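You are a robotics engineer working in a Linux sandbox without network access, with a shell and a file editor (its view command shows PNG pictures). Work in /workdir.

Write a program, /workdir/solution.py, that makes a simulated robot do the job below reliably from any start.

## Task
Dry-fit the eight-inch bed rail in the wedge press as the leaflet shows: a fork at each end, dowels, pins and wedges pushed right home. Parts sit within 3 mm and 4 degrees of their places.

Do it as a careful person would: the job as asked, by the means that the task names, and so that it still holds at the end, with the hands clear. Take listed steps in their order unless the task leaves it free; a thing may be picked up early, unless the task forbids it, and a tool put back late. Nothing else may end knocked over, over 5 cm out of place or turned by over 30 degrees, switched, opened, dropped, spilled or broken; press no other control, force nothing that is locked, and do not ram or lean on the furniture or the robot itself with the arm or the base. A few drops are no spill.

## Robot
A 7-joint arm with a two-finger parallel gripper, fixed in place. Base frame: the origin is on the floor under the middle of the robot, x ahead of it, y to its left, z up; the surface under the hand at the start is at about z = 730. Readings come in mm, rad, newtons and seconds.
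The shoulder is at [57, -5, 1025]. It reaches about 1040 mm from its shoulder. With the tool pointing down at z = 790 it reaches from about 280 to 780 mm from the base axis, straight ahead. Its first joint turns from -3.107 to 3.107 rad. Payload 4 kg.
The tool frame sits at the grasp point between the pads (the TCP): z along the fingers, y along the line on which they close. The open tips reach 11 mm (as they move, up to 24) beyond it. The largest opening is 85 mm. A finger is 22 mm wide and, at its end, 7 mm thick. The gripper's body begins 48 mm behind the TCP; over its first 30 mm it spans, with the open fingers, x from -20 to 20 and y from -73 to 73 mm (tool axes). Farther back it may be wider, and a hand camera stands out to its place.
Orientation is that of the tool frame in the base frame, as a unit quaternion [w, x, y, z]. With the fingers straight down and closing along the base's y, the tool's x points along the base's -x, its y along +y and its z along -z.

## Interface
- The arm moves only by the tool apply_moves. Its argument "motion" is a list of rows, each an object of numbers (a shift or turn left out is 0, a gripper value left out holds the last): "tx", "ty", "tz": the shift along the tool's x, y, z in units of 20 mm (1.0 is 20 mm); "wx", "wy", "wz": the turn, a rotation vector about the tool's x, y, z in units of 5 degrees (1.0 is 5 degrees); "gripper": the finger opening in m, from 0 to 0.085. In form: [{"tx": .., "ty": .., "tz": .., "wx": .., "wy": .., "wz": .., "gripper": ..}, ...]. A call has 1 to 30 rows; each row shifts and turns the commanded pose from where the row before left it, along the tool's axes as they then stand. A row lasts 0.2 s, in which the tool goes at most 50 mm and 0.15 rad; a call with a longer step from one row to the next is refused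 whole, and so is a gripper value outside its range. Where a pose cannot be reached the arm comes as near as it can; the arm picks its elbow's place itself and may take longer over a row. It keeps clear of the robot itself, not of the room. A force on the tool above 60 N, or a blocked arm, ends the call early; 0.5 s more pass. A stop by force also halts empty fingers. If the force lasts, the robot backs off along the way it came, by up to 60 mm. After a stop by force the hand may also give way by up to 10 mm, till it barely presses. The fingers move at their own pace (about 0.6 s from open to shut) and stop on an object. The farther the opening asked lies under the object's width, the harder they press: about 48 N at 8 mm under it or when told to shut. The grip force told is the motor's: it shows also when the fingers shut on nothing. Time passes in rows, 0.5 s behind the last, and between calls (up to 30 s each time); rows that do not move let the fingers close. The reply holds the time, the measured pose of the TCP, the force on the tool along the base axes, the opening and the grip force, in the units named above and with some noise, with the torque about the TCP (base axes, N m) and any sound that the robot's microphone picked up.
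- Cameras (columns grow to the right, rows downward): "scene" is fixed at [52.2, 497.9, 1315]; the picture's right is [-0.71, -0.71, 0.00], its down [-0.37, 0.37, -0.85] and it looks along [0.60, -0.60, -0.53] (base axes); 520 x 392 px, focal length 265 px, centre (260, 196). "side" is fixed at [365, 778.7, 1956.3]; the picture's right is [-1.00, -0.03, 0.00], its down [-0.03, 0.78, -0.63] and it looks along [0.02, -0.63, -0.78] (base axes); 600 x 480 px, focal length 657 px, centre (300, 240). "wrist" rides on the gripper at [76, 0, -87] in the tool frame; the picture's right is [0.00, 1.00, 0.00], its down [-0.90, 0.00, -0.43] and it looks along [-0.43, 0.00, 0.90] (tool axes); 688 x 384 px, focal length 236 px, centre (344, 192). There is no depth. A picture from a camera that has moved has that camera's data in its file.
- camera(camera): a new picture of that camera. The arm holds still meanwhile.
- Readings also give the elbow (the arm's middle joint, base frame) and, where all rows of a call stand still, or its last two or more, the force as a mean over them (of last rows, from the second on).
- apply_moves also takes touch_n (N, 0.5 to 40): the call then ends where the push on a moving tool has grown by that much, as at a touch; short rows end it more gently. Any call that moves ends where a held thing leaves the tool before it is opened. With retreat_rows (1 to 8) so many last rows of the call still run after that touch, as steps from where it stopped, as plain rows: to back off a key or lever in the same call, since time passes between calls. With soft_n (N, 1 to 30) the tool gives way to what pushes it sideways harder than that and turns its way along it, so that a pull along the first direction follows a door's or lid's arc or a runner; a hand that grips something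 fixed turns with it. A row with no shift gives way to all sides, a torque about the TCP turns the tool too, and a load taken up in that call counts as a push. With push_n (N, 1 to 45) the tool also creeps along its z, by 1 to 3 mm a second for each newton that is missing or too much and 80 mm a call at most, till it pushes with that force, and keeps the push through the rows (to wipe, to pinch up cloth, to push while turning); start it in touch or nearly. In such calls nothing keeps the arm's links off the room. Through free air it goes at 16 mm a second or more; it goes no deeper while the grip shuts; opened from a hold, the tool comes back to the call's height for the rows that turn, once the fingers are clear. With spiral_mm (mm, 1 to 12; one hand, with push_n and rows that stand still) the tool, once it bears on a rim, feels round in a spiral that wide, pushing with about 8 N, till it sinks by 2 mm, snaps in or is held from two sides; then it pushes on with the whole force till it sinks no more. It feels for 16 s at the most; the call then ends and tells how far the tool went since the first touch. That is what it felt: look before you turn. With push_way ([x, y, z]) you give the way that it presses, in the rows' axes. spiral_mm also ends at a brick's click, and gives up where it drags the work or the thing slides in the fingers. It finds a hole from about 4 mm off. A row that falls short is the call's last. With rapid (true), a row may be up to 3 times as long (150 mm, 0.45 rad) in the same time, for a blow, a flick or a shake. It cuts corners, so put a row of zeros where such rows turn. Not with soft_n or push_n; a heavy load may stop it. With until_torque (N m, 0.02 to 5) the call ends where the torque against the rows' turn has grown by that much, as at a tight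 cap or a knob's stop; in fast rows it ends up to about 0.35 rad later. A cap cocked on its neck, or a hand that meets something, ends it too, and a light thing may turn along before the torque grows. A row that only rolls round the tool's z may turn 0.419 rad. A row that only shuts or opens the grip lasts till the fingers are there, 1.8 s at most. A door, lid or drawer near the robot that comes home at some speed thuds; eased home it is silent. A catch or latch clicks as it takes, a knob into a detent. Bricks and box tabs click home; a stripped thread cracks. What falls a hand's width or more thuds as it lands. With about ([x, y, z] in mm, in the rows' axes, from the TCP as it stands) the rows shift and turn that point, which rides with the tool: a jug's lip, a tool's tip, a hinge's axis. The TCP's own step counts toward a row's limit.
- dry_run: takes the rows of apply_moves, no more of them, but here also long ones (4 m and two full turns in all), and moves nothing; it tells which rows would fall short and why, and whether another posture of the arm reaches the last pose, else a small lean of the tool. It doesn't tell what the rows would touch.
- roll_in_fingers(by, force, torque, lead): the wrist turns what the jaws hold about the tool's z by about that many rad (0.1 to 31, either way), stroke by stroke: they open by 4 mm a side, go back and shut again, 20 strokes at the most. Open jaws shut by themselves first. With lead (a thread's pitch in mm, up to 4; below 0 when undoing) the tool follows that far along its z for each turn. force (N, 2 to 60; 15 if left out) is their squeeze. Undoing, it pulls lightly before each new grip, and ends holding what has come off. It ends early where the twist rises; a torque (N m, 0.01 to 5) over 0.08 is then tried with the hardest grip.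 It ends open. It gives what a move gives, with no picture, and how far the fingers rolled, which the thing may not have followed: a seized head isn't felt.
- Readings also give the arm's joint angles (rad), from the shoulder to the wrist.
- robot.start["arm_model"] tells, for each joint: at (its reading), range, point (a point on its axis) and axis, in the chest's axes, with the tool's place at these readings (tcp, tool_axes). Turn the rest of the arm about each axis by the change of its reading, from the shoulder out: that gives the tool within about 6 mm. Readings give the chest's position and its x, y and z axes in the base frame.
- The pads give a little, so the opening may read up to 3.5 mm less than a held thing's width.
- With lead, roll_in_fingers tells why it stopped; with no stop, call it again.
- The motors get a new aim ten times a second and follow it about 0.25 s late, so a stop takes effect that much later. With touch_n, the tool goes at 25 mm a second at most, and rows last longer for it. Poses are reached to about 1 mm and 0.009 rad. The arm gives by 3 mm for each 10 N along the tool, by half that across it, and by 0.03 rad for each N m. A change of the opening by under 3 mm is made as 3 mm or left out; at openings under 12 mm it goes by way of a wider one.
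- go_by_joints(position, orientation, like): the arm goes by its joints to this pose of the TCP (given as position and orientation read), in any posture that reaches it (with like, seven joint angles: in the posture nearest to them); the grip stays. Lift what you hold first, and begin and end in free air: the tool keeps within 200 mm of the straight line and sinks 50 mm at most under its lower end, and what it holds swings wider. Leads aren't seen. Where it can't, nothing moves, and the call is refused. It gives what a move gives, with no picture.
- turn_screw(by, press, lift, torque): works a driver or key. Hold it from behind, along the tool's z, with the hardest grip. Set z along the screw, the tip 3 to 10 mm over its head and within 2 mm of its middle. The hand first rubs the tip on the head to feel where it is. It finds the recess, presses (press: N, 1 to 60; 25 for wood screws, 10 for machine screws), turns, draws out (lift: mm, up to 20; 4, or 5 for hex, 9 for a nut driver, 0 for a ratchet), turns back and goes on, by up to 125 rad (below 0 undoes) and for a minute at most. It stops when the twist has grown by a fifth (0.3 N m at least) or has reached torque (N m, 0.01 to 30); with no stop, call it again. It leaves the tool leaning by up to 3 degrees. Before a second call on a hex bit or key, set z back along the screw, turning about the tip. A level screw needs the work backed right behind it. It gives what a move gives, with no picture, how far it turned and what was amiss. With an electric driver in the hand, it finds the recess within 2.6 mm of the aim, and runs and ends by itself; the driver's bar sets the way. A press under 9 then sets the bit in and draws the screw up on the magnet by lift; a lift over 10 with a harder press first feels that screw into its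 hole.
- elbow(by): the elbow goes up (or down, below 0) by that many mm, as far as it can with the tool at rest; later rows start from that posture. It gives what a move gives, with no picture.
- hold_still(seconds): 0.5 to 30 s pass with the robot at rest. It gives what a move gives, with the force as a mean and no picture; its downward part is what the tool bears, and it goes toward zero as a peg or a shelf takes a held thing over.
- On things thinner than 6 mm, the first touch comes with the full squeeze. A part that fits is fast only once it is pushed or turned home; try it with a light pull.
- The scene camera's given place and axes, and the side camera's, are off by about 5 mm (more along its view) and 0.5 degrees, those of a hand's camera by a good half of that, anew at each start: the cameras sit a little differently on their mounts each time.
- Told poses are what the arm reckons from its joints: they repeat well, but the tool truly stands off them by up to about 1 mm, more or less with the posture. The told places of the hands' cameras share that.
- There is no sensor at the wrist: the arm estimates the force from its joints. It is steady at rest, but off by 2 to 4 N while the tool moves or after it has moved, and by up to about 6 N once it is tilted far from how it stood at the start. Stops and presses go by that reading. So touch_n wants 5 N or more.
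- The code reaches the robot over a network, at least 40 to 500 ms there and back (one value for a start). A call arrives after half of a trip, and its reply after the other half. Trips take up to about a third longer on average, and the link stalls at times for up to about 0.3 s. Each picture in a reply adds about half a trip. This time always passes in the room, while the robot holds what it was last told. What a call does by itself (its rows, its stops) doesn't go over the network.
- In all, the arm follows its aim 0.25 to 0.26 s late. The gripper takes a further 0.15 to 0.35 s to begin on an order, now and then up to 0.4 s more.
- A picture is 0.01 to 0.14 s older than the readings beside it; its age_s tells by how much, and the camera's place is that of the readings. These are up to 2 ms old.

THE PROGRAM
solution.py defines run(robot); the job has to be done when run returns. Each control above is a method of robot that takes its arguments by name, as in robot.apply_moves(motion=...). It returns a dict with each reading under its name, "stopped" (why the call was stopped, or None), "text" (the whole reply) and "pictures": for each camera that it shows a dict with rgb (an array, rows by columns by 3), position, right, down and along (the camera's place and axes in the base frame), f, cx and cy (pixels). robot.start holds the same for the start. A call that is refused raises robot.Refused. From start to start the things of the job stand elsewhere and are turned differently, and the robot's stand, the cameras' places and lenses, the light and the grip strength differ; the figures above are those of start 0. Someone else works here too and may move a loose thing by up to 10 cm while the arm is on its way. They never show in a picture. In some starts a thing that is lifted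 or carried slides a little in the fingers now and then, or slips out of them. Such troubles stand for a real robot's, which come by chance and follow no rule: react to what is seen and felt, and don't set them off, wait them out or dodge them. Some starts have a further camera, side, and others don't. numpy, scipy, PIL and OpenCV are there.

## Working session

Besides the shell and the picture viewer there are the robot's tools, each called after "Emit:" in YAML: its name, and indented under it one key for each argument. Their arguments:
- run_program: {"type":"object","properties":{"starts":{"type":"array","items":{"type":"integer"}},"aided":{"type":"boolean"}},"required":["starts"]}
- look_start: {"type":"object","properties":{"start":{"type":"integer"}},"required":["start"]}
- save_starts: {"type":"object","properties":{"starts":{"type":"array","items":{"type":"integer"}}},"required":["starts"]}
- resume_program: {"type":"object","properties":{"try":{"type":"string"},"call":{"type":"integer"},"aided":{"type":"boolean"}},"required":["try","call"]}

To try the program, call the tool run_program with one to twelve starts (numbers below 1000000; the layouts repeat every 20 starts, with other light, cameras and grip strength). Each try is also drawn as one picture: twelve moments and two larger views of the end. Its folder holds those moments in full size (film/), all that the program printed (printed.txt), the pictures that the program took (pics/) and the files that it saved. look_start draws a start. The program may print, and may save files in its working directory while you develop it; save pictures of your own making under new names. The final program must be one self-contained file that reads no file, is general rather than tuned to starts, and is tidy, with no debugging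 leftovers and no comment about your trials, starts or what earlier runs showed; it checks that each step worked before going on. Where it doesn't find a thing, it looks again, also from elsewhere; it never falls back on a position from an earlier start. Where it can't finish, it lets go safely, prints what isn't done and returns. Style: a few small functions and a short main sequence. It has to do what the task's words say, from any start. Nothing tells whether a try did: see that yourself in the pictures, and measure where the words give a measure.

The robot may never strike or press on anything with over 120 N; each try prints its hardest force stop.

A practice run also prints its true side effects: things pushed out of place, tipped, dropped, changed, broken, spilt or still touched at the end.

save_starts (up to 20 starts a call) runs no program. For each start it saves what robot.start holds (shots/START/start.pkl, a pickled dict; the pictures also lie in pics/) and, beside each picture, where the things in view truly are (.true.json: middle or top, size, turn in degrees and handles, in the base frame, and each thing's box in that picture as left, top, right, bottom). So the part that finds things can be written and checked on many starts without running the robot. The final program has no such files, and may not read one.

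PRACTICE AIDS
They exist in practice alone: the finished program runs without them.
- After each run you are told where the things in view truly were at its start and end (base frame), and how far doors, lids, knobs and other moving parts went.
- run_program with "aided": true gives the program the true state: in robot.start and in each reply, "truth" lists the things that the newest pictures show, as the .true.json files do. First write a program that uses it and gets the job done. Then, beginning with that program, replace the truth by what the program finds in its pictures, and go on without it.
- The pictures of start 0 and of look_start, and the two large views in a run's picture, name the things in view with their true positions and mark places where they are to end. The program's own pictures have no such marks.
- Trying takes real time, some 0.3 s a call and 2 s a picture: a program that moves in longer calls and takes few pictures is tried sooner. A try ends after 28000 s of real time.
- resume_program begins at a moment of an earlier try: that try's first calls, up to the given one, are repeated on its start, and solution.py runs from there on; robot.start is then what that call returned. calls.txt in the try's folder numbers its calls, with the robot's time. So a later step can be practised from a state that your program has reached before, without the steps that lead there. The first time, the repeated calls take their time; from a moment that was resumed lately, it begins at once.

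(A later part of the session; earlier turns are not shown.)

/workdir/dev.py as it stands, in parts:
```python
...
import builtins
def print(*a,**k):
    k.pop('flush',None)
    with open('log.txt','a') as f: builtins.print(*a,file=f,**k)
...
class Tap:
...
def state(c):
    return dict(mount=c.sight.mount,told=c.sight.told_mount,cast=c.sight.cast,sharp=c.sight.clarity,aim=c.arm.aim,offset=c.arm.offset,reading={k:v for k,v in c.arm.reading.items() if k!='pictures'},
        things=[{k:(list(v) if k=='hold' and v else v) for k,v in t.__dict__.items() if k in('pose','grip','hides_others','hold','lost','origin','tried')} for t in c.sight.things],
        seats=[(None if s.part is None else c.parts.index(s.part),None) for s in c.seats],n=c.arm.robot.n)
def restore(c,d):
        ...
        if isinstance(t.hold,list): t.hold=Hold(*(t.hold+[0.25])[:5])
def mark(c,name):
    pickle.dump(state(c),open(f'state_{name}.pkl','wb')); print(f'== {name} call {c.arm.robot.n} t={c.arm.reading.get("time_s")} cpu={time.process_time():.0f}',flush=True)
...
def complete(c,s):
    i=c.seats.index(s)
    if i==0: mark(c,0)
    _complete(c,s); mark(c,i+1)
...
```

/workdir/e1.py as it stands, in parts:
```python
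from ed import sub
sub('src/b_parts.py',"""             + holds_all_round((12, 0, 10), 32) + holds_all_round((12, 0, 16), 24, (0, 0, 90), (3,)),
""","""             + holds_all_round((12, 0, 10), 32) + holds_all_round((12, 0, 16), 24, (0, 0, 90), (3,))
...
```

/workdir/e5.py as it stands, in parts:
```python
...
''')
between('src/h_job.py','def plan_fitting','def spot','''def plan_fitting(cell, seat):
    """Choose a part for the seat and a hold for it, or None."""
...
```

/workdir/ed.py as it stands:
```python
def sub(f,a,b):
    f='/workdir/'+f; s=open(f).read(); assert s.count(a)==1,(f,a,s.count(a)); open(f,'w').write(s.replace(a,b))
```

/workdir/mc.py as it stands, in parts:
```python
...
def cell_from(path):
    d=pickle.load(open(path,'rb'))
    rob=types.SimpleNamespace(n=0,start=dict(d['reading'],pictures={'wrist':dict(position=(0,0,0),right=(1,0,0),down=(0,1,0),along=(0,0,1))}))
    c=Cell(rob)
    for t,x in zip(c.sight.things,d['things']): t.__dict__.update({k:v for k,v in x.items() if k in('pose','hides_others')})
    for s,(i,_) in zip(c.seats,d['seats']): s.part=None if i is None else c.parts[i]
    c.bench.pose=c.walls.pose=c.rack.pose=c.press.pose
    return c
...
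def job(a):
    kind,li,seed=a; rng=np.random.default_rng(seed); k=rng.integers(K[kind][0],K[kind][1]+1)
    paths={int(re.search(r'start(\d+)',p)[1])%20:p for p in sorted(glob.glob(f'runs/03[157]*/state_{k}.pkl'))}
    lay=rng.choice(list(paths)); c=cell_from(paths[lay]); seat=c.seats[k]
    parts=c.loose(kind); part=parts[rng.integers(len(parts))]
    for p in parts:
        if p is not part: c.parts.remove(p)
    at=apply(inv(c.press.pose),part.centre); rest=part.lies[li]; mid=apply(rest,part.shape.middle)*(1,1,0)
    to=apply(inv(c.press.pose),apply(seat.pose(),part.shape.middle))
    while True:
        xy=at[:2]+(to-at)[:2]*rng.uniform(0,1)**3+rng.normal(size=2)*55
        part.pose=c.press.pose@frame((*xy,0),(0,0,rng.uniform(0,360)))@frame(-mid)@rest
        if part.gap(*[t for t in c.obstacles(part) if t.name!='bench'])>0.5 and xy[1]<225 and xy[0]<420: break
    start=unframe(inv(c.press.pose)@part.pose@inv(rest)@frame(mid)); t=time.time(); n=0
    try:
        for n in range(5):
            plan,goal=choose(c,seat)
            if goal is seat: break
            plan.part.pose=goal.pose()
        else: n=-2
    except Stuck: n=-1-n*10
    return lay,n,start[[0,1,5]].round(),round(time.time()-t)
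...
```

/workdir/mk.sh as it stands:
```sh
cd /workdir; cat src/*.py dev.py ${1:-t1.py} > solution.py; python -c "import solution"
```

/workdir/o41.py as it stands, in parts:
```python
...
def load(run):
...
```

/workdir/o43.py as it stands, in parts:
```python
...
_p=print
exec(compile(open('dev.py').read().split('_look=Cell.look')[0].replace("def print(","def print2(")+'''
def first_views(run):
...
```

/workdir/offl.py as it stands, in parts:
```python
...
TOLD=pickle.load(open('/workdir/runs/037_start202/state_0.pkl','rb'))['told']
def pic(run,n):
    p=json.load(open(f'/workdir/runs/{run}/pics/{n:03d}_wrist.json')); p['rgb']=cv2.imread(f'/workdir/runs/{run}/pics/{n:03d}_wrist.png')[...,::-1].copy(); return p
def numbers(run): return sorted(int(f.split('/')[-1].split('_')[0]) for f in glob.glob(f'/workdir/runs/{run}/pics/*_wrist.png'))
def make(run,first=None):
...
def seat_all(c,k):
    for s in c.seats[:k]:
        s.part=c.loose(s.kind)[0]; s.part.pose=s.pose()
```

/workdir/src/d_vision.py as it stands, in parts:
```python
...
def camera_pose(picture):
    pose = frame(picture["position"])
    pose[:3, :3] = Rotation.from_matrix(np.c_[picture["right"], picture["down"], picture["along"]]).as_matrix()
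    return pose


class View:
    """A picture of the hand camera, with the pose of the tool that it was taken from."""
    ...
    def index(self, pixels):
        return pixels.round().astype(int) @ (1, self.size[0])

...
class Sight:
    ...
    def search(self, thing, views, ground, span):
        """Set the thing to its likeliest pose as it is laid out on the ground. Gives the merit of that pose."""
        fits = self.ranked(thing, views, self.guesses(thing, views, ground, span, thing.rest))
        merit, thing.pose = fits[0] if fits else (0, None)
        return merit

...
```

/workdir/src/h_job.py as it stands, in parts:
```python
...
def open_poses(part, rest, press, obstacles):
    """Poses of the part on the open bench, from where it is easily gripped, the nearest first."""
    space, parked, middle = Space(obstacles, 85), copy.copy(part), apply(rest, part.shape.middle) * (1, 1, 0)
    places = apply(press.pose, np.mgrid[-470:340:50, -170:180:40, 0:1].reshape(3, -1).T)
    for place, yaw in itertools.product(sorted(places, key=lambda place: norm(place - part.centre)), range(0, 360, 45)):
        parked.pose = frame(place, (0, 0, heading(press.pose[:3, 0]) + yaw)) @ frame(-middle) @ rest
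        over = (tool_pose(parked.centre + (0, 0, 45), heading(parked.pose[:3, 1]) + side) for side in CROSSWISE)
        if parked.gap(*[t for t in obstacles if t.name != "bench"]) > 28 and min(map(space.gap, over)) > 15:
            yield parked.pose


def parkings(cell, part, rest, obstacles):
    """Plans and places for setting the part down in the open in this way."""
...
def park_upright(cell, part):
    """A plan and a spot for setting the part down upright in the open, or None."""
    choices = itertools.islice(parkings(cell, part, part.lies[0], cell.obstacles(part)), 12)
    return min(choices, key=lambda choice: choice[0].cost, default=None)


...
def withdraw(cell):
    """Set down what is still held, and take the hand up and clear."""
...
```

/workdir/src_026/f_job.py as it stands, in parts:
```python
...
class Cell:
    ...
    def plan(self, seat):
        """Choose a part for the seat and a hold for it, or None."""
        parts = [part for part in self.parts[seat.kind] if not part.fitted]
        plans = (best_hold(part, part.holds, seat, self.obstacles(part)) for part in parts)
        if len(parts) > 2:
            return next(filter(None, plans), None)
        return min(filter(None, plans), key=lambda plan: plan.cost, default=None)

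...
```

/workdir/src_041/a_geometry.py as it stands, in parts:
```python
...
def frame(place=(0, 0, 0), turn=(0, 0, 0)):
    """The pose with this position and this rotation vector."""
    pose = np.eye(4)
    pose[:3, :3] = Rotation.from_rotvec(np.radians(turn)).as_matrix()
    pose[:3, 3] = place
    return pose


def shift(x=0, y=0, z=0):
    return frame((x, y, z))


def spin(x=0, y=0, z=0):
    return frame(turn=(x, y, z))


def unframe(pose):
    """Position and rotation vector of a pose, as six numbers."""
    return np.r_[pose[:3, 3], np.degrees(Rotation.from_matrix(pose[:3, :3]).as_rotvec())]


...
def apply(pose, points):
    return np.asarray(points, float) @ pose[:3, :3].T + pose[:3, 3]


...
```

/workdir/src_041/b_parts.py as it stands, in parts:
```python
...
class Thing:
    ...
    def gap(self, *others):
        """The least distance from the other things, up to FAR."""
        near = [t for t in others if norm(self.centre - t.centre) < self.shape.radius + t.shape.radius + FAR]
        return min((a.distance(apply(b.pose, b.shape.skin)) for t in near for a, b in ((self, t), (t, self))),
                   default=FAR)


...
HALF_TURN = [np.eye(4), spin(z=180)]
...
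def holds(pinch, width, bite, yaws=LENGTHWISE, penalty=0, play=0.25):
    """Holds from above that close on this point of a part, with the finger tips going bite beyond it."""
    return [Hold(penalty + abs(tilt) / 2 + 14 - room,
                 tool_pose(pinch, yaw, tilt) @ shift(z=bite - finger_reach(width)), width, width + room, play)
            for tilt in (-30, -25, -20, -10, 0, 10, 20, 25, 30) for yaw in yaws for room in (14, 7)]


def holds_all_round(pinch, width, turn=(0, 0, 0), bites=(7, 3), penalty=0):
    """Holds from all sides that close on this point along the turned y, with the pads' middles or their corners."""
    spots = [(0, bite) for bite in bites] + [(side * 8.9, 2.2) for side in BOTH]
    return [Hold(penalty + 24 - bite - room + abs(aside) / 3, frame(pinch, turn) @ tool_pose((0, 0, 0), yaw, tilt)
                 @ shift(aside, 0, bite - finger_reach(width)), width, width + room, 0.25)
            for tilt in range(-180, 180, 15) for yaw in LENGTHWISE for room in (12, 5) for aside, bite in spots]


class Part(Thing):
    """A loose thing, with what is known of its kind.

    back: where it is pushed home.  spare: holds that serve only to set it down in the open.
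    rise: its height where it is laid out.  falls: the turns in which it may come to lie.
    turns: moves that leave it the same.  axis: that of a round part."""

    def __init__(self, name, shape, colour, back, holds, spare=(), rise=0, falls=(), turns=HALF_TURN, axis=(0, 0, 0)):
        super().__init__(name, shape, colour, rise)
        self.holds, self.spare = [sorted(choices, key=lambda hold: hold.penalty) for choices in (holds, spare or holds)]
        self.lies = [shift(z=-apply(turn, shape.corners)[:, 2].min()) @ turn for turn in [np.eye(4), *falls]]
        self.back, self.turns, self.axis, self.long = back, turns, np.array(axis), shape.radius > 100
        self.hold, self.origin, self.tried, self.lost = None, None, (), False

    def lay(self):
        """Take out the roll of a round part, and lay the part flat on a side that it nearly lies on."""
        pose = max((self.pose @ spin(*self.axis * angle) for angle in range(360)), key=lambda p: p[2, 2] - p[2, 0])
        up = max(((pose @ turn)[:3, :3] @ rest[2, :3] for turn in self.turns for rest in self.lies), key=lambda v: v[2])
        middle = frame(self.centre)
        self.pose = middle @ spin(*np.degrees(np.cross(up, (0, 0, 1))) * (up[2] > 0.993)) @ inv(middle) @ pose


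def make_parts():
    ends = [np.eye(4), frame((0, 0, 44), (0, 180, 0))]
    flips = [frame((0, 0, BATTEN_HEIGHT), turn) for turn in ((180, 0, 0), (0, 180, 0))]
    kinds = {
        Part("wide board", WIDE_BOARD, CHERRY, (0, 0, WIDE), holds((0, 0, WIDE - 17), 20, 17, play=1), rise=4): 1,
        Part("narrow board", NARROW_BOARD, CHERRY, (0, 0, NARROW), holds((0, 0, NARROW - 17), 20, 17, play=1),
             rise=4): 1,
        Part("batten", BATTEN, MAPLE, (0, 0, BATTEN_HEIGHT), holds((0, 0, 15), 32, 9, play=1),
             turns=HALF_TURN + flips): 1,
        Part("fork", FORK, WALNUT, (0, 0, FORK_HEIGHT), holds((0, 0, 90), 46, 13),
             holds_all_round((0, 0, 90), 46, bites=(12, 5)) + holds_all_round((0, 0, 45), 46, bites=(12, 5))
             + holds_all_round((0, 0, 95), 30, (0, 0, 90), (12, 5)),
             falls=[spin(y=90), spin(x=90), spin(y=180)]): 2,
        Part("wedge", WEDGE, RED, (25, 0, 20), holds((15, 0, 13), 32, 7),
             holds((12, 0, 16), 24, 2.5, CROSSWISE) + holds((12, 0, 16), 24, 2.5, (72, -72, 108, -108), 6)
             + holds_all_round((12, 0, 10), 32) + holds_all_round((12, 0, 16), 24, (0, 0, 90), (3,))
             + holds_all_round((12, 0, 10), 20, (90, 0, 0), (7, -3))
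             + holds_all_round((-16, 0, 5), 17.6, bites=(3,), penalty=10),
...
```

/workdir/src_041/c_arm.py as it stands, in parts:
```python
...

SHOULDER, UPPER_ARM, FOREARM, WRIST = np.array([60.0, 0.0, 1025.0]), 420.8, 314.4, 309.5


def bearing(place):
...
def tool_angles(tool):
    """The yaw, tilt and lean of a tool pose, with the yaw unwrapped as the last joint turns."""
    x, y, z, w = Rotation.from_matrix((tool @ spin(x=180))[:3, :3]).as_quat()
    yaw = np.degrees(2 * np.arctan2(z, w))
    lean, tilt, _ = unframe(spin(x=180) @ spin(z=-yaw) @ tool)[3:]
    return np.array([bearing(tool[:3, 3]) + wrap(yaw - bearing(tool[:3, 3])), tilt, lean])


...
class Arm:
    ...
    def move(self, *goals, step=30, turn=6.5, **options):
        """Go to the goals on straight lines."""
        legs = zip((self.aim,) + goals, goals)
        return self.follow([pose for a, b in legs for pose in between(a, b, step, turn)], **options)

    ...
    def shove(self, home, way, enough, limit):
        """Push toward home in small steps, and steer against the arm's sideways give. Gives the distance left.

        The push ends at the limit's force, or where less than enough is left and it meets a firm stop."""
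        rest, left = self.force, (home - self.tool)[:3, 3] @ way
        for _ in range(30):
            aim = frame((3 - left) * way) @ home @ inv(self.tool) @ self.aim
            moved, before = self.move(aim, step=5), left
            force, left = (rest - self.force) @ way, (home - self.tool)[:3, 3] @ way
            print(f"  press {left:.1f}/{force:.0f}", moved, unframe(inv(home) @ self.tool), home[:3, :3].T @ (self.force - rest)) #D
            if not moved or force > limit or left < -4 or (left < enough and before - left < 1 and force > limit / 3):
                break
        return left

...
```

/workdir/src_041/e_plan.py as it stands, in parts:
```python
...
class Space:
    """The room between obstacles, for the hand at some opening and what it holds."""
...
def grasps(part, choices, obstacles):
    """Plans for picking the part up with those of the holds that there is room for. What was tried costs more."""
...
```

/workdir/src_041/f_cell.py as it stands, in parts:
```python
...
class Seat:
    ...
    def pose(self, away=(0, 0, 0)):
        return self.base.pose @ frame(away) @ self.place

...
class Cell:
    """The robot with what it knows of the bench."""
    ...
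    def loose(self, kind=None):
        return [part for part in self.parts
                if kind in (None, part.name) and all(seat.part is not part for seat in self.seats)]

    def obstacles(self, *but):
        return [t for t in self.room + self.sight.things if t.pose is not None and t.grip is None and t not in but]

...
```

```bash
cd /workdir && cat > o46.py <<'E'
import glob,re,numpy as np,collections
K={1:'wide',8:'narrow',9:'fork',10:'fork',11:'batten',12:'pin',13:'pin',14:'wedge',15:'wedge'}
R=collections.defaultdict(list)
for f in sorted(glob.glob('runs/0[34]*/log.txt')):
    last=None; 
    for l in open(f):
        m=re.match(r'  press (-?[\d.]+)/(-?\d+) (\w+)',l)
        if m: last=(float(m[1]),float(m[2]),m[3])
        elif l.startswith('  in '): pass
        m=re.match(r'== (\d+) ',l)
        if m:
            if last: R[K.get(int(m[1]),'dowel')].append((last[0]+last[1]/12,)+last+(f[5:17],))
            last=None
for k,v in R.items():
    a=np.array([x[:3] for x in v]); print(k,len(v),'corr pct',np.percentile(a[:,0],[0,5,25,50,75,95,100]).round(1),'raw',np.percentile(a[:,1],[0,5,50,95,100]).round(1),'F',np.percentile(a[:,2],[0,50,95,100]))
    print('    ',[x for x in sorted(v)[::-1][:6]])
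E
python o46.py
```

```text
dowel 218 corr pct [-2.3 -0.6  0.2  0.8  1.2  2.   4. ] raw [-3.2 -2.3 -1.2 -0.1  2.2] F [-1. 22. 35. 38.]
     [(3.95, 2.2, 21.0, 'True', '043_start423'), (2.7666666666666666, 0.6, 26.0, 'True', '035_start213'), (2.5333333333333337, 0.2, 28.0, 'True', '035_start213'), (2.4833333333333334, -0.1, 31.0, 'True', '041_start115'), (2.3666666666666663, -0.8, 38.0, 'True', '035_start218'), (2.2666666666666666, -0.4, 32.0, 'True', '032_start180')]
pin 58 corr pct [0.4 0.6 0.9 1.2 1.4 1.8 2. ] raw [-0.5 -0.2  0.3  0.9  1.1] F [ 8.  10.  13.3 16. ]
     [(2.0166666666666666, 1.1, 11.0, 'True', '031_start177'), (1.9333333333333336, 1.1, 10.0, 'True', '035_start213'), (1.7833333333333332, 0.7, 13.0, 'True', '040_start108'), (1.7666666666666666, 1.1, 8.0, 'True', '035_start213'), (1.75, 0.5, 15.0, 'True', '040_start108'), (1.7166666666666668, 0.8, 11.0, 'True', '037_start208')]
wedge 54 corr pct [-0.2  0.3  0.6  1.   1.2  1.6  1.8] raw [-1.  -0.4  0.1  0.7  0.8] F [ 8. 10. 12. 12.]
     [(1.8, 0.8, 12.0, 'True', '043_start423'), (1.6333333333333333, 0.8, 10.0, 'True', '037_start202'), (1.6166666666666667, 0.7, 11.0, 'True', '040_start105'), (1.55, 0.8, 9.0, 'True', '035_start211'), (1.4166666666666665, 0.5, 11.0, 'True', '031_start168'), (1.35, 0.6, 9.0, 'True', '035_start213')]
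batten 2 corr pct [ 1.4  2.   4.2  7.   9.9 12.1 12.7] raw [0.  0.4 4.2 8.1 8.5] F [17.   33.5  48.35 50.  ]
     [(12.666666666666668, 8.5, 50.0, 'True', '033_start191'), (1.4166666666666667, -0.0, 17.0, 'True', '035_start218')]
wide 1 corr pct [1.3 1.3 1.3 1.3 1.3 1.3 1.3] raw [-0.4 -0.4 -0.4 -0.4 -0.4] F [20. 20. 20. 20.]
     [(1.2666666666666666, -0.4, 20.0, 'True', '037_start202')]
fork 1 corr pct [1.2 1.2 1.2 1.2 1.2 1.2 1.2] raw [-0.3 -0.3 -0.3 -0.3 -0.3] F [18. 18. 18. 18.]
     [(1.2, -0.3, 18.0, 'True', '043_start423')]
```

```bash
cd /workdir && cp -r src src_043 && python - <<'E'
from ed import sub
sub('src/c_arm.py','''        rest, left = self.force, (home - self.tool)[:3, 3] @ way
        for _ in range(30):
            aim = frame((3 - left) * way) @ home @ inv(self.tool) @ self.aim
            moved, before = self.move(aim, step=5), left
            force, left = (rest - self.force) @ way, (home - self.tool)[:3, 3] @ way
''','''        rest, ahead = self.force, (home - self.tool)[:3, 3] @ way
        for _ in range(30):
            aim = frame((3 - ahead) * way) @ home @ inv(self.tool) @ self.aim
            moved, before = self.move(aim, step=5), ahead
            force, ahead = (rest - self.force) @ way, (home - self.tool)[:3, 3] @ way
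            left = ahead + force * FINGER_GIVE
''')
sub('src/c_arm.py','(left < enough and before - left < 1 and force > limit / 3)','(left < enough and before - ahead < 1 and force > limit / 3)')
sub('src/c_arm.py','420.8, 314.4, 309.5\n','420.8, 314.4, 309.5\nFINGER_GIVE = 0.06  # mm for each newton of a push\n')
E
sed -n 85,105p src/c_arm.py; cat pp.py
```

```text
                return False
        return True

    def move(self, *goals, step=30, turn=6.5, **options):
        """Go to the goals on straight lines."""
        legs = zip((self.aim,) + goals, goals)
        return self.follow([pose for a, b in legs for pose in between(a, b, step, turn)], **options)

    def settle(self):
        """In free air the tool stands at its aim, but for the arm's scatter."""
        misses = zip(unframe(inv(self.aim) @ self.tool).reshape(2, 3), (1.2, 0.6))
        self.aim = self.aim @ frame(*[miss * (0.35 if norm(miss) < scatter else 1) for miss, scatter in misses])

    def glide(self, *goals, **options):
        """Go through free air."""
        if not self.move(*goals, **options):
            raise Trouble(f"the arm was stopped on its way: {self.reading['stopped']}")
        self.settle()

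    def shove(self, home, way, enough, limit):
        """Push toward home in small steps, and steer against the arm's sideways give. Gives the distance left.
import sys,cv2,numpy as np
run,scale,cols=sys.argv[1],float(sys.argv[2]),int(sys.argv[3]); ims=[]
for n in sys.argv[4:]:
    im=cv2.imread(f'runs/{run}/pics/{int(n):03d}_wrist.png'); im=cv2.resize(im,None,fx=scale,fy=scale,interpolation=cv2.INTER_AREA if scale<1 else cv2.INTER_CUBIC)
    cv2.putText(im,n,(5,20),0,0.7,(0,255,255),2); ims.append(im)
while len(ims)%cols: ims.append(ims[0]*0)
cv2.imwrite('v/t.png',np.vstack([np.hstack(ims[i:i+cols]) for i in range(0,len(ims),cols)]))
```

```bash
cd /workdir && cat runs/042_start423/printed.txt; python - <<'E'
from offl import *
run='042_start423'
ns=numbers(run); print(len(ns))
c=make(run)
for n in ns:
    if 255<n<420:
        t=inv(c.press.pose)@camera_pose(pic(run,n))@inv(TOLD); print(n,t[:3,3].round(),end=' | ')
E
```

```text
Trying again: the arm was stopped on its way: stopped in row 8: the held thing left the tool; the commanded pose is now the measured one.
Trying again: the dowel is not where it was.
Trying again: the dowel is not where it was.
Stopped: the dowel can't be gripped. Not fitted: dowel, narrow board, fork, fork, batten, pin, pin, wedge, wedge.
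360
  PRESS 0.9158611718405931 [ 388.76 -411.07  730.      0.08    0.16   45.01] 11
  PRESS 0.9161868468553724 [ 388.67 -411.09  730.      0.08    0.19   45.01] 11
  found dowel block 0.94 [-324.99  146.86    0.46    0.     -0.     -0.09]
  found pin cradle 0.96 [-305.1    16.99   -0.11   -0.      0.      0.08]
  found wide board 1.01 [360.9   21.96   8.6   -0.    -0.    89.98]
  found narrow board 1.01 [289.04  21.92   7.67  -0.    -0.    90.02]
  found batten 1.0 [ 19.75 180.23  -0.33  -0.     0.    -1.46]
  found fork 1.0 [-438.67   48.07   -0.     -0.03    0.03   10.86]
  found fork 0.96 [-435.9   -28.52    0.19    0.01   -0.01   -2.6 ]
  found wedge 1.0 [  88.91  118.6    -0.57    0.01    0.01 -178.2 ]
  found wedge 0.99 [-201.19   97.89   -0.02   -0.      0.01   69.55]
  found pin 0.82 [-278.56   46.9    25.52   -0.      0.     90.36]
  found pin 0.72 [-331.63   47.1    25.51   -0.     -0.     89.35]
257 [ 17.  40. 220.] | 266 [-206.   31.  349.] | 269 [-204.   55.  318.] | 272 [-187.   36.  348.] | 276 [-194.   25.  348.] | 285 [-278.   75.  330.] | 288 [-328.   23.  329.] | 291 [-401.   87.  329.] | 295 [-355.  143.  329.] | 307 [-302.  169.  123.] | 312 [-280.  191.  123.] | 318 [-259.  170.  122.] | 325 [-280.  148.  122.] | 337 [ 92. -99. 330.] | 340 [ 85. -98. 330.] | 343 [ -3. -95. 330.] | 347 [-11. -96. 329.] | 356 [ -2. -39. 213.] | 359 [ -4. -60. 213.] | 364 [-24. -57. 214.] | 369 [-21. -38. 213.] | 380 [-30. -39. 210.] | 383 [-33. -58. 210.] | 386 [-54. -55. 210.] | 393 [-51. -34. 209.] | 403 [207. 152. 330.] | 406 [231.  55. 330.] | 409 [126.  19. 360.] | 412 [107. 127. 330.] | 
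```

```bash
cd /workdir && python pp.py 042_start423 1 2 285 288 291 295 307 312
```

```text
(no output)
```

View /workdir/v/t.png

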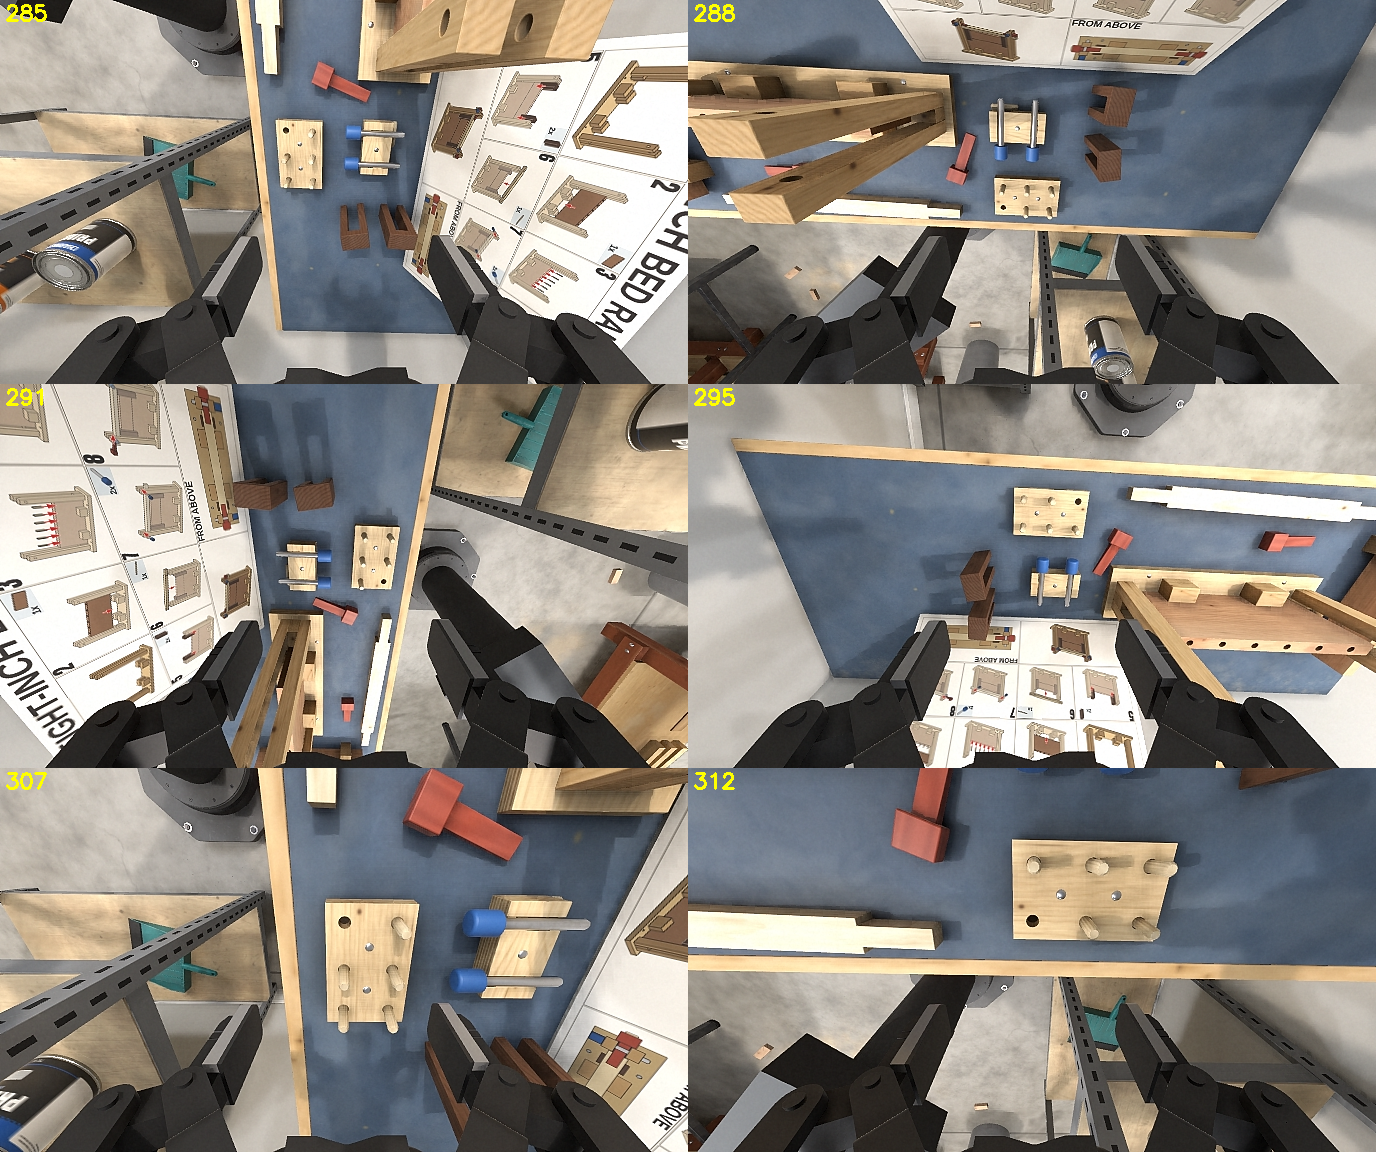

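```bash
cd /workdir && python - <<'E'
from ed import sub
sub('src/b_parts.py','''    rise: its height where it is laid out.  falls: the turns in which it may come to lie.
    turns: moves that leave it the same.  axis: that of a round part."""

    def __init__(self, name, shape, colour, back, holds, spare=(), rise=0, falls=(), turns=HALF_TURN, axis=(0, 0, 0)):
        super().__init__(name, shape, colour, rise)
        self.holds, self.spare = [sorted(choices, key=lambda hold: hold.penalty) for choices in (holds, spare or holds)]
        self.lies = [shift(z=-apply(turn, shape.corners)[:, 2].min()) @ turn for turn in [np.eye(4), *falls]]
''','''    rise: its height where it is laid out.  falls: the turns in which it may come to lie.
    tips: those from which it tips upright.  turns: moves that leave it the same.  axis: that of a round part."""

    def __init__(self, name, shape, colour, back, holds, spare=(), rise=0, falls=(), tips=(), turns=HALF_TURN,
                 axis=(0, 0, 0)):
        super().__init__(name, shape, colour, rise)
        self.holds, self.spare = [sorted(choices, key=lambda hold: hold.penalty) for choices in (holds, spare or holds)]
        self.lies, self.uprights = [[shift(z=-apply(turn, shape.corners)[:, 2].min()) @ turn
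                                     for turn in [np.eye(4), *others]] for others in (falls, tips)]
''')
sub('src/b_parts.py','''holds((0, 0, 15), 32, 9, play=1),
             turns=HALF_TURN + flips): 1,''','''holds((0, 0, 15), 32, 9, play=1),
             holds((0, 0, 15), 32, 9, play=1) + holds_all_round((0, 0, 11), 22, (90, 0, 0), (-3,)),
             falls=[spin(x=90)], tips=[spin(x=45)], turns=HALF_TURN + flips): 1,''')
sub('src/h_job.py','''    choices = itertools.islice(parkings(cell, part, part.lies[0], cell.obstacles(part)), 12)
    return min(choices, key=lambda choice: choice[0].cost, default=None)
''','''    choices = (choice for rest in part.uprights for choice in parkings(cell, part, rest, cell.obstacles(part)))
    return min(itertools.islice(choices, 12), key=lambda choice: choice[0].cost, default=None)
''')
E
time python mc.py batten 16 0 1
```

```text
batten 0 {0: 15, -21: 1} max t 4
    15:[109, 223, 38]
batten 1 {-1: 8, -2: 4, -11: 4} max t 130
    16:[19, 210, 10] 5:[42, 166, -178] 16:[-54, 192, -7] 15:[109, 223, 38] 13:[43, 224, 155] 11:[-28, 192, -179] 4:[15, 167, 163] 2:[21, 205, -2] 13:[38, 162, 162] 4:[-43, 193, -145] 15:[-31, 201, -175] 8:[8, 199, -7] 9:[13, 152, 7] 18:[31, 224, -14] 8:[17, 184, 168] 18:[47, 206, 165]
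real	7m59.688s
user	14m53.770s
sys	0m0.123s
```

```bash
cd /workdir && diff -r src_043 src; cat > o47.py <<'E'
from mc import *
def job2(seed):
    kind='batten'; rng=np.random.default_rng(seed); k=rng.integers(K[kind][0],K[kind][1]+1)
    paths={int(re.search(r'start(\d+)',p)[1])%20:p for p in sorted(glob.glob(f'runs/03[157]*/state_{k}.pkl'))}
    lay=rng.choice(list(paths)); c=cell_from(paths[lay]); seat=c.seats[k]
    parts=c.loose(kind); part=parts[rng.integers(len(parts))]
    at=apply(inv(c.press.pose),part.centre); rest=part.lies[1]; mid=apply(rest,part.shape.middle)*(1,1,0)
    to=apply(inv(c.press.pose),apply(seat.pose(),part.shape.middle))
    while True:
        xy=at[:2]+(to-at)[:2]*rng.uniform(0,1)**3+rng.normal(size=2)*55
        part.pose=c.press.pose@frame((*xy,0),(0,0,rng.uniform(0,360)))@frame(-mid)@rest
        if part.gap(*[t for t in c.obstacles(part) if t.name!='bench'])>0.5 and xy[1]<225 and xy[0]<420: break
    obs=c.obstacles(part); t=time.time()
    rest=part.uprights[1]
    choices=[h for h in part.spare if (rest@h.tool)[2,2]<-0.42]
    picks=list(grasps(part,choices,obs)); picks2=[p for p in picks if Space([part],p.hold.opening).gap(p.pose@p.hold.tool)>1]
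    op=list(open_poses(part,rest,c.press,obs)); t1=time.time()
    ch=next(parkings(c,part,rest,obs),None)
    return lay,xy.round(),len(choices),len(picks),len(picks2),len(op),[unframe(inv(c.press.pose)@p@inv(rest))[[0,1,5]].round() for p in op[:3]],ch and (round(ch[0].cost),tool_angles(ch[1].pose()@ch[0].hold.tool).round()),round(t1-t),round(time.time()-t1)
with Pool(2) as p:
    for r in p.imap(job2,range(10)): print(*r,flush=True)
E
timeout 550 python o47.py
```

```text
diff -r src_043/b_parts.py src/b_parts.py
124c124
<     turns: moves that leave it the same.  axis: that of a round part."""
---
>     tips: those from which it tips upright.  turns: moves that leave it the same.  axis: that of a round part."""
126c126,127
<     def __init__(self, name, shape, colour, back, holds, spare=(), rise=0, falls=(), turns=HALF_TURN, axis=(0, 0, 0)):
---
>     def __init__(self, name, shape, colour, back, holds, spare=(), rise=0, falls=(), tips=(), turns=HALF_TURN,
>                  axis=(0, 0, 0)):
129c130,131
<         self.lies = [shift(z=-apply(turn, shape.corners)[:, 2].min()) @ turn for turn in [np.eye(4), *falls]]
---
>         self.lies, self.uprights = [[shift(z=-apply(turn, shape.corners)[:, 2].min()) @ turn
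>                                      for turn in [np.eye(4), *others]] for others in (falls, tips)]
149c151,152
<              turns=HALF_TURN + flips): 1,
---
>              holds((0, 0, 15), 32, 9, play=1) + holds_all_round((0, 0, 11), 22, (90, 0, 0), (-3,)),
>              falls=[spin(x=90)], tips=[spin(x=45)], turns=HALF_TURN + flips): 1,
diff -r src_043/c_arm.py src/c_arm.py
4a5
> FINGER_GIVE = 0.06  # mm for each newton of a push
107c108
<         rest, left = self.force, (home - self.tool)[:3, 3] @ way
---
>         rest, ahead = self.force, (home - self.tool)[:3, 3] @ way
109,111c110,113
<             aim = frame((3 - left) * way) @ home @ inv(self.tool) @ self.aim
<             moved, before = self.move(aim, step=5), left
<             force, left = (rest - self.force) @ way, (home - self.tool)[:3, 3] @ way
---
>             aim = frame((3 - ahead) * way) @ home @ inv(self.tool) @ self.aim
>             moved, before = self.move(aim, step=5), ahead
>             force, ahead = (rest - self.force) @ way, (home - self.tool)[:3, 3] @ way
>             left = ahead + force * FINGER_GIVE
113c115
<             if not moved or force > limit or left < -4 or (left < enough and before - left < 1 and force > limit / 3):
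---
>             if not moved or force > limit or left < -4 or (left < enough and before - ahead < 1 and force > limit / 3):
diff -r src_043/h_job.py src/h_job.py
36,37c36,37
<     choices = itertools.islice(parkings(cell, part, part.lies[0], cell.obstacles(part)), 12)
<     return min(choices, key=lambda choice: choice[0].cost, default=None)
---
>     choices = (choice for rest in part.uprights for choice in parkings(cell, part, rest, cell.obstacles(part)))
>     return min(itertools.islice(choices, 12), key=lambda choice: choice[0].cost, default=None)
16 [ 19. 210.] 120 24 16 14 [array([  30., -162.,    0.]), array([  30., -178., -180.]), array([  80., -162.,    0.])] None 2 2
5 [ 42. 166.] 120 76 68 12 [array([  30., -162.,   -0.]), array([  30., -178.,  180.]), array([  80., -162.,   -0.])] (39, array([ 32., -23., -47.])) 3 3
16 [-54. 192.] 120 44 36 14 [array([  30., -162.,    0.]), array([  30., -178., -180.]), array([  80., -162.,    0.])] None 2 2
15 [109. 223.] 120 12 4 14 [array([ 130., -162.,    0.]), array([ 130., -178., -180.]), array([  80., -162.,    0.])] None 2 2
13 [ 43. 224.] 120 20 12 14 [array([  30., -162.,    0.]), array([  30., -178., -180.]), array([  80., -162.,    0.])] None 2 2
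11 [-28. 192.] 120 32 24 12 [array([  80., -162.,   -0.]), array([  80., -178.,  180.]), array([ 130., -162.,   -0.])] (37, array([ 77., -23., -47.])) 2 2
4 [ 15. 167.] 120 56 48 14 [array([  30., -162.,   -0.]), array([  30., -178.,  180.]), array([  80., -162.,   -0.])] (37, array([ 32., -23., -47.])) 3 2
2 [ 21. 205.] 120 76 68 6 [array([  30., -162.,   -0.]), array([  30., -178.,  180.]), array([  80., -162.,   -0.])] (39, array([ 32., -23., -47.])) 3 3
13 [ 38. 162.] 120 44 36 14 [array([  30., -162.,    0.]), array([  30., -178., -180.]), array([  80., -162.,    0.])] None 2 3
4 [-43. 193.] 120 28 28 14 [array([  30., -162.,   -0.]), array([  30., -178.,  180.]), array([  80., -162.,   -0.])] (37, array([ 32., -23., -47.])) 2 2
```

```bash
cd /workdir && python - <<'E'
from ed import sub
sub('src/h_job.py','np.mgrid[-470:340:50, -170:180:40, 0:1]','np.mgrid[-470:340:50, -170:191:40, 0:1]')
sub('src/b_parts.py','tips=[spin(x=45)]','tips=[spin(x=47)]')
sub('mc.py',"            plan.part.pose=goal.pose()\n","""            plan.part.pose=goal.pose()
            if kind=='batten' and 0.4<abs(goal.pose()[2,2])<0.9: plan.part.pose=goal.pose()@inv(part.uprights[1])@shift(y=-4)
""")
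E
timeout 550 python o47.py
```

```text
16 [ 19. 210.] 120 24 16 16 [array([  30., -162.,    0.]), array([  30., -178., -180.]), array([  80., -162.,    0.])] (34, array([-57., -24., -45.])) 2 2
5 [ 42. 166.] 120 76 68 14 [array([ 30., 198.,  -0.]), array([ 30., 182., 180.]), array([  30., -162.,   -0.])] (41, array([-154.,   36.,   47.])) 3 1
16 [-54. 192.] 120 44 36 16 [array([  30., -162.,    0.]), array([  30., -178., -180.]), array([  80., -162.,    0.])] (29, array([-51., -12., -43.])) 2 2
15 [109. 223.] 120 12 4 16 [array([ 130., -162.,    0.]), array([ 130., -178., -180.]), array([  80., -162.,    0.])] None 2 2
13 [ 43. 224.] 120 20 12 16 [array([  30., -162.,    0.]), array([  30., -178., -180.]), array([  80., -162.,    0.])] (34, array([-57., -24., -45.])) 2 2
11 [-28. 192.] 120 32 24 14 [array([  80., -162.,   -0.]), array([  80., -178.,  180.]), array([ 130., -162.,   -0.])] (35, array([ 78., -24., -45.])) 2 2
4 [ 15. 167.] 120 56 48 16 [array([  30., -162.,   -0.]), array([  30., -178.,  180.]), array([  80., -162.,   -0.])] (35, array([ 33., -24., -45.])) 3 2
2 [ 21. 205.] 120 76 68 6 [array([  30., -162.,   -0.]), array([  30., -178.,  180.]), array([  80., -162.,   -0.])] (37, array([ 33., -24., -45.])) 3 3
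13 [ 38. 162.] 120 44 36 16 [array([  30., -162.,    0.]), array([  30., -178., -180.]), array([  80., -162.,    0.])] (29, array([-51., -12., -43.])) 2 3
4 [-43. 193.] 120 28 28 16 [array([  30., -162.,   -0.]), array([  30., -178.,  180.]), array([  80., -162.,   -0.])] (34, array([ 33., -24., -45.])) 2 2
```

```bash
cd /workdir && tail -3 runs/042_start414/calls.txt | cut -c1-200; cat runs/042_start414/printed.txt; cat > o48.py <<'E'
from offl import *
exec(open('dev.py').read().split('def mark')[0].replace('def print(','def print2('))
run='042_start414'; c=make(run); seat_all(c,10)
b=c.seats[10]; part=c.loose('batten')[0]; part.origin=part.pose; part.lost=True
pickle.dump(state(c),open('/workdir/st414.pkl','wb'))
pickle.dump([(pic(run,n),camera_pose(pic(run,n))@inv(TOLD)) for n in numbers(run)[4:15]],open('/workdir/fv414.pkl','wb'))
E
python o48.py; cat > t5.py <<'E'
def run(robot):
    d=pickle.load(open('/workdir/st414.pkl','rb')); t=Tap(robot,0); real=robot.start
    t.start=dict(real,pictures={'wrist':dict(position=(0,0,0),right=(1,0,0),down=(0,1,0),along=(0,0,1))}); c=Cell(t)
    d['reading']=real; d['offset']=np.eye(4); restore(c,d); c.arm.aim=c.arm.tool
    c.first_views=[View(p,tool,85) for p,tool in pickle.load(open('/workdir/fv414.pkl','rb'))]
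    for s in c.seats[10:11]:
        complete(c,s); mark(c,c.seats.index(s)+1)
    withdraw(c)
E
sh mk.sh t5.py; ls runs/042_start414 | head
```

```text
616 997.6 s elbow
617 1000.1 s apply_moves
618 1001.2 s apply_moves
Trying again: the arm was stopped on its way: stopped in row 1: the held thing left the tool; the commanded pose is now the measured one.
Stopped: the batten can't be gripped. Not fitted: batten, pin, pin, wedge, wedge.
  PRESS 0.901196835610901 [417.35 -14.49 730.     0.02  -0.06  89.97] 11
  PRESS 0.900718512059925 [417.35 -14.46 730.     0.02  -0.07  89.97] 11
  found dowel block 0.95 [-324.99  147.11    0.26    0.      0.     -0.1 ]
  found pin cradle 0.96 [-305.23   17.08   -0.4    -0.     -0.      0.05]
  found wide board 0.99 [361.04  21.8    8.04  -0.    -0.    89.98]
  found narrow board 1.01 [289.1   21.94   7.38  -0.    -0.    89.94]
  found batten 0.93 [-23.87 161.8   -0.36   0.     0.     0.42]
  found fork 0.95 [-391.62  -27.14   -0.18    0.     -0.     11.78]
  found fork 0.97 [-402.41   62.57   -0.02    0.      0.01 -158.97]
  found wedge 0.95 [-18.9  100.26  -0.47  -0.     0.    -8.93]
  found wedge 0.95 [112.14  99.07  -0.61  -0.     0.    -9.72]
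  found pin 0.76 [-332.36   46.68   24.65   -0.      0.     89.4 ]
  found pin 0.77 [-279.36   46.75   24.34    0.01   -0.02   89.5 ]
calls.txt
film
film.png
pics
printed.txt
solution.py
```

Emit:
resume_program:
  try: "042_start414"
  call: 618
  aided: true

```text
start 414: the program ran to its end; ended at 1336 s after 184 calls; force stops 0; side effects: none; picture: runs/044_start414/film.png
truly, at the start (base frame, mm): wide cherry board middle [395.0, 346.0, 805.0], turned 0.0 degrees; narrow cherry board middle [395.0, 274.0, 773.0], turned 0.0 degrees; shouldered batten middle [255.0, -39.0, 741.0], turned -90.0 degrees; walnut fork middle [355.0, -417.0, 782.0], turned -69.0 degrees; steel pin middle [395.0, -293.0, 755.0], turned -90.0 degrees; red wedge middle [315.0, 76.0, 740.0], turned 80.0 degrees; walnut fork middle [444.0, -406.0, 782.0], turned -78.0 degrees; steel pin middle [395.0, -347.0, 755.0], turned -90.0 degrees; red wedge middle [314.0, -55.0, 740.0], turned 81.0 degrees; fluted dowel middle [248.0, -296.0, 756.0], turned -90.0 degrees; fluted dowel middle [248.0, -340.0, 756.0], turned -90.0 degrees; fluted dowel middle [248.0, -384.0, 756.0], turned -90.0 degrees; fluted dowel middle [292.0, -296.0, 756.0], turned -90.0 degrees; fluted dowel middle [292.0, -340.0, 756.0], turned -90.0 degrees; fluted dowel middle [292.0, -384.0, 756.0], turned -90.0 degrees
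truly, at the end (base frame, mm): wide cherry board middle [417.0, -14.0, 815.0], turned -90.0 degrees; narrow cherry board middle [417.0, -14.0, 916.0], turned -90.0 degrees; shouldered batten middle [417.0, -16.0, 976.0], turned -90.0 degrees; walnut fork middle [417.0, 113.0, 913.0], turned 90.0 degrees; steel pin middle [395.0, -293.0, 755.0], turned -90.0 degrees; red wedge middle [547.0, 15.0, 740.0], turned -90.0 degrees; walnut fork middle [417.0, -144.0, 913.0], turned -90.0 degrees; steel pin middle [395.0, -347.0, 755.0], turned -90.0 degrees; red wedge middle [313.0, -55.0, 740.0], turned 81.0 degrees; fluted dowel middle [417.0, -134.0, 881.0], turned 61.0 degrees; fluted dowel middle [417.0, -86.0, 881.0], turned 151.0 degrees; fluted dowel middle [417.0, -38.0, 881.0], turned -90.0 degrees; fluted dowel middle [417.0, 106.0, 881.0], turned -31.0 degrees; fluted dowel middle [417.0, 58.0, 881.0], turned 161.0 degrees; fluted dowel middle [417.0, 10.0, 881.0], turned 0.0 degrees
```

```bash
cd /workdir && cut -c1-170 runs/044_start414/log.txt | sed 's/array//g; s/  */ /g' | head -70
```

```text
 TRUE off 9 wedge [232.25 -61.87 0.56] -90.0 0 [730.0, 750.0]
 TRUE off 12 wedge [232.25 -61.87 0.56] -90.0 0 [730.0, 750.0]
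 TRUE off 15 wedge [232.25 -61.87 0.56] -90.0 0 [730.0, 750.0]
 TRUE off 18 wedge [232.25 -61.87 0.56] -90.0 0 [730.0, 750.0]
 flat [(0.75, ([-25., 133., 16.])), (0.75, ([-25., 133., 16.])), (0.47, ([ 32., 134., 16.]))]
 ELBOW 20 59.24996702865898 [0.042, -0.379, 0.199, 1.923, 0.075, 1.595, -0.831]
 -> 59.24996702865898 [0.042, -0.379, 0.199, 1.923, 0.075, 1.595, -0.831]
 ELBOW 22 82.55859806670513 [0.323, -0.384, 0.29, 1.92, 0.108, 1.593, -0.119]
 -> 12.272894089515457 [-0.141, -0.353, 0.033, 1.915, 0.012, 1.58, 0.101]
 ELBOW 25 55.224081218053044 [0.408, -0.347, 0.215, 1.909, 0.072, 1.569, 1.529]
 -> 54.315771021625906 [0.407, -0.347, 0.216, 1.908, 0.072, 1.569, 1.527]
 TRUE off 28 wedge [232.25 -61.87 0.56] -90.0 0 [730.0, 750.0]
 ELBOW 28 63.08284341601687 [0.541, -0.339, 0.278, 2.009, 0.089, 1.459, 1.89]
 -> 62.92165049271165 [0.541, -0.339, 0.278, 2.009, 0.089, 1.459, 1.89]
 TRUE off 32 wedge [232.25 -61.87 0.56] -90.0 0 [730.0, 750.0]
 TRUE off 35 wedge [232.25 -61.87 0.56] -90.0 0 [730.0, 750.0]
 TRUE off 38 wedge [232.25 -61.87 0.56] -90.0 0 [730.0, 750.0]
 find 38 batten 0.99 0.76 [-24.76 133.43 15.95] [-0. 1. -0.]
 find 38 batten 0.99 0.76 [-24.76 133.43 15.95] [0. 1. 0.]
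 find 38 batten 0.69 0.45 [ 34.72 133.94 15.87] [ 0. 1. -0.]
 find 38 batten 0.69 0.45 [ 34.73 133.94 15.87] [-0. 1. 0.]
 find truth [(([-26., 133., 16.]), 90)]
 PARK batten [-464.3 184.31 11.69] [0. 0.73 0.68]
 hold batten 46.7 [-89.55 -15. 0. ] 34
 TRUE off 44 wedge [232.25 -61.87 0.56] -90.0 0 [730.0, 750.0]
 sees 44 batten 1.07 [ 0.13 -0.1 0.15 -0. 0.04 -0. ]
 TRUE off 48 wedge [232.25 -61.87 0.56] -90.0 0 [730.0, 750.0]
 sees 48 batten 1.06 [-0.02 -0.28 0.05 0. -0.02 -0. ]
 shut 22.0 73.7 [0.8 1.2 1.5]
 TRUE off 51 wedge [232.25 -61.87 0.56] -90.0 0 [730.0, 750.0]
 true held 54 batten [1.21 0.27 3.56] tilt 90
 TRUE off 54 wedge [232.25 -61.87 0.56] -90.0 0 [730.0, 750.0]
 grip 54 batten 5.3 [-0. -0.04 -5.24 -0. 0. 0.08] 22.0
 SLID 54 batten 5.3
 ELBOW 54 69.91640904617263 [-0.075, 0.426, 0.571, 2.45, -0.775, 0.644, -0.237]
 -> 39.12800976869622 [-0.241, 0.401, 0.353, 2.445, -0.679, 0.579, -0.36]
 ELBOW 58 67.46704408634025 [-0.712, 0.457, 0.637, 1.358, -0.269, 1.415, 0.384]
 -> 43.91797401704692 [-0.826, 0.433, 0.445, 1.356, -0.183, 1.396, 0.307]
 ELBOW 60 108.76870733144665 [-0.475, 0.864, 0.635, 1.503, 0.22, 1.044, -0.063]
 -> 70.8350546420834 [-0.581, 0.824, 0.435, 1.496, 0.384, 1.08, -0.195]
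 true held 63 batten [ 0.69 -0.25 1.93] tilt 133
 TRUE off 63 wedge [232.25 -61.87 0.56] -90.0 0 [730.0, 750.0]
 grip 63 batten 3.4 [ 0.01 1.93 -2.12 0. -0.1 -0.08] 22.0
 SLID 63 batten 3.4
 true held 65 batten [-0.33 0.23 -0.42] tilt 133
 TRUE off 65 wedge [232.25 -61.87 0.56] -90.0 0 [730.0, 750.0]
 grip 65 batten 0.5 [-0. 0.28 -0.21 -0. -0.01 -0.03] 22.0
 mouth [ 0.19 0.77 -0.34 -0.11 -0.18 0.07]
 true held 67 batten [-0.27 -0.43 -1.08] tilt 133
 TRUE off 67 wedge [232.25 -61.87 0.56] -90.0 0 [730.0, 750.0]
 grip 67 batten 0.3 [-0. 0.16 -0.19 -0. -0.01 -0. ] 22.0
 in batten [0. 0. 0.] [-0.25 0.19 0.24 0.06 0.13 0.11] [-0.4 2.7 6.1] None
 ELBOW 70 87.34041082729755 [-0.496, 1.042, 0.459, 1.466, 0.396, 1.025, -0.351]
 -> 9.553765918973037 [-0.709, 1.004, 0.077, 1.456, 0.721, 1.157, -0.588]
 ELBOW 77 57.57573658387516 [-1.435, 0.426, -0.496, 1.225, 0.199, 1.539, 1.864]
 -> 32.40497298593659 [-1.299, 0.398, -0.264, 1.23, 0.101, 1.527, 1.941]
 TRUE off 80 wedge [232.25 -61.87 0.56] -90.0 0 [730.0, 750.0]
 TRUE off 83 wedge [232.25 -61.87 0.56] -90.0 0 [730.0, 750.0]
 TRUE off 86 wedge [232.25 -61.87 0.56] -90.0 0 [730.0, 750.0]
 ELBOW 87 62.45240804499643 [-1.016, 0.525, 0.599, 1.175, -0.291, 1.518, -1.251]
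 -> 38.53699047966565 [-1.126, 0.506, 0.391, 1.164, -0.19, 1.503, -1.328]
 TRUE off 90 wedge [232.25 -61.87 0.56] -90.0 0 [730.0, 750.0]
 flat [(0.63, ([-504., 137., 11.])), (0.63, ([-504., 137., 11.])), (0.56, ([-417., 223., 11.]))]
 ELBOW 90 56.07811480539124 [-0.972, 0.4, 0.586, 1.361, -0.22, 1.445, -2.04]
 -> 3.0922226706020717 [-1.295, 0.375, 0.089, 1.346, -0.033, 1.426, -2.217]
 ELBOW 94 51.66823917890846 [-1.445, 0.471, -0.421, 1.201, 0.19, 1.51, -0.04]
 -> 18.34748273205174 [-1.272, 0.44, -0.117, 1.211, 0.054, 1.496, 0.068]
 ELBOW 97 57.678172421150165 [-1.349, 0.517, -0.459, 1.136, 0.222, 1.532, 1.581]
 -> 28.898179073321366 [-1.218, 0.487, -0.209, 1.141, 0.099, 1.52, 1.67]
 TRUE off 100 batten [-42.25 42.91 0.46] -45.0 180 [730.0, 752.0]
```

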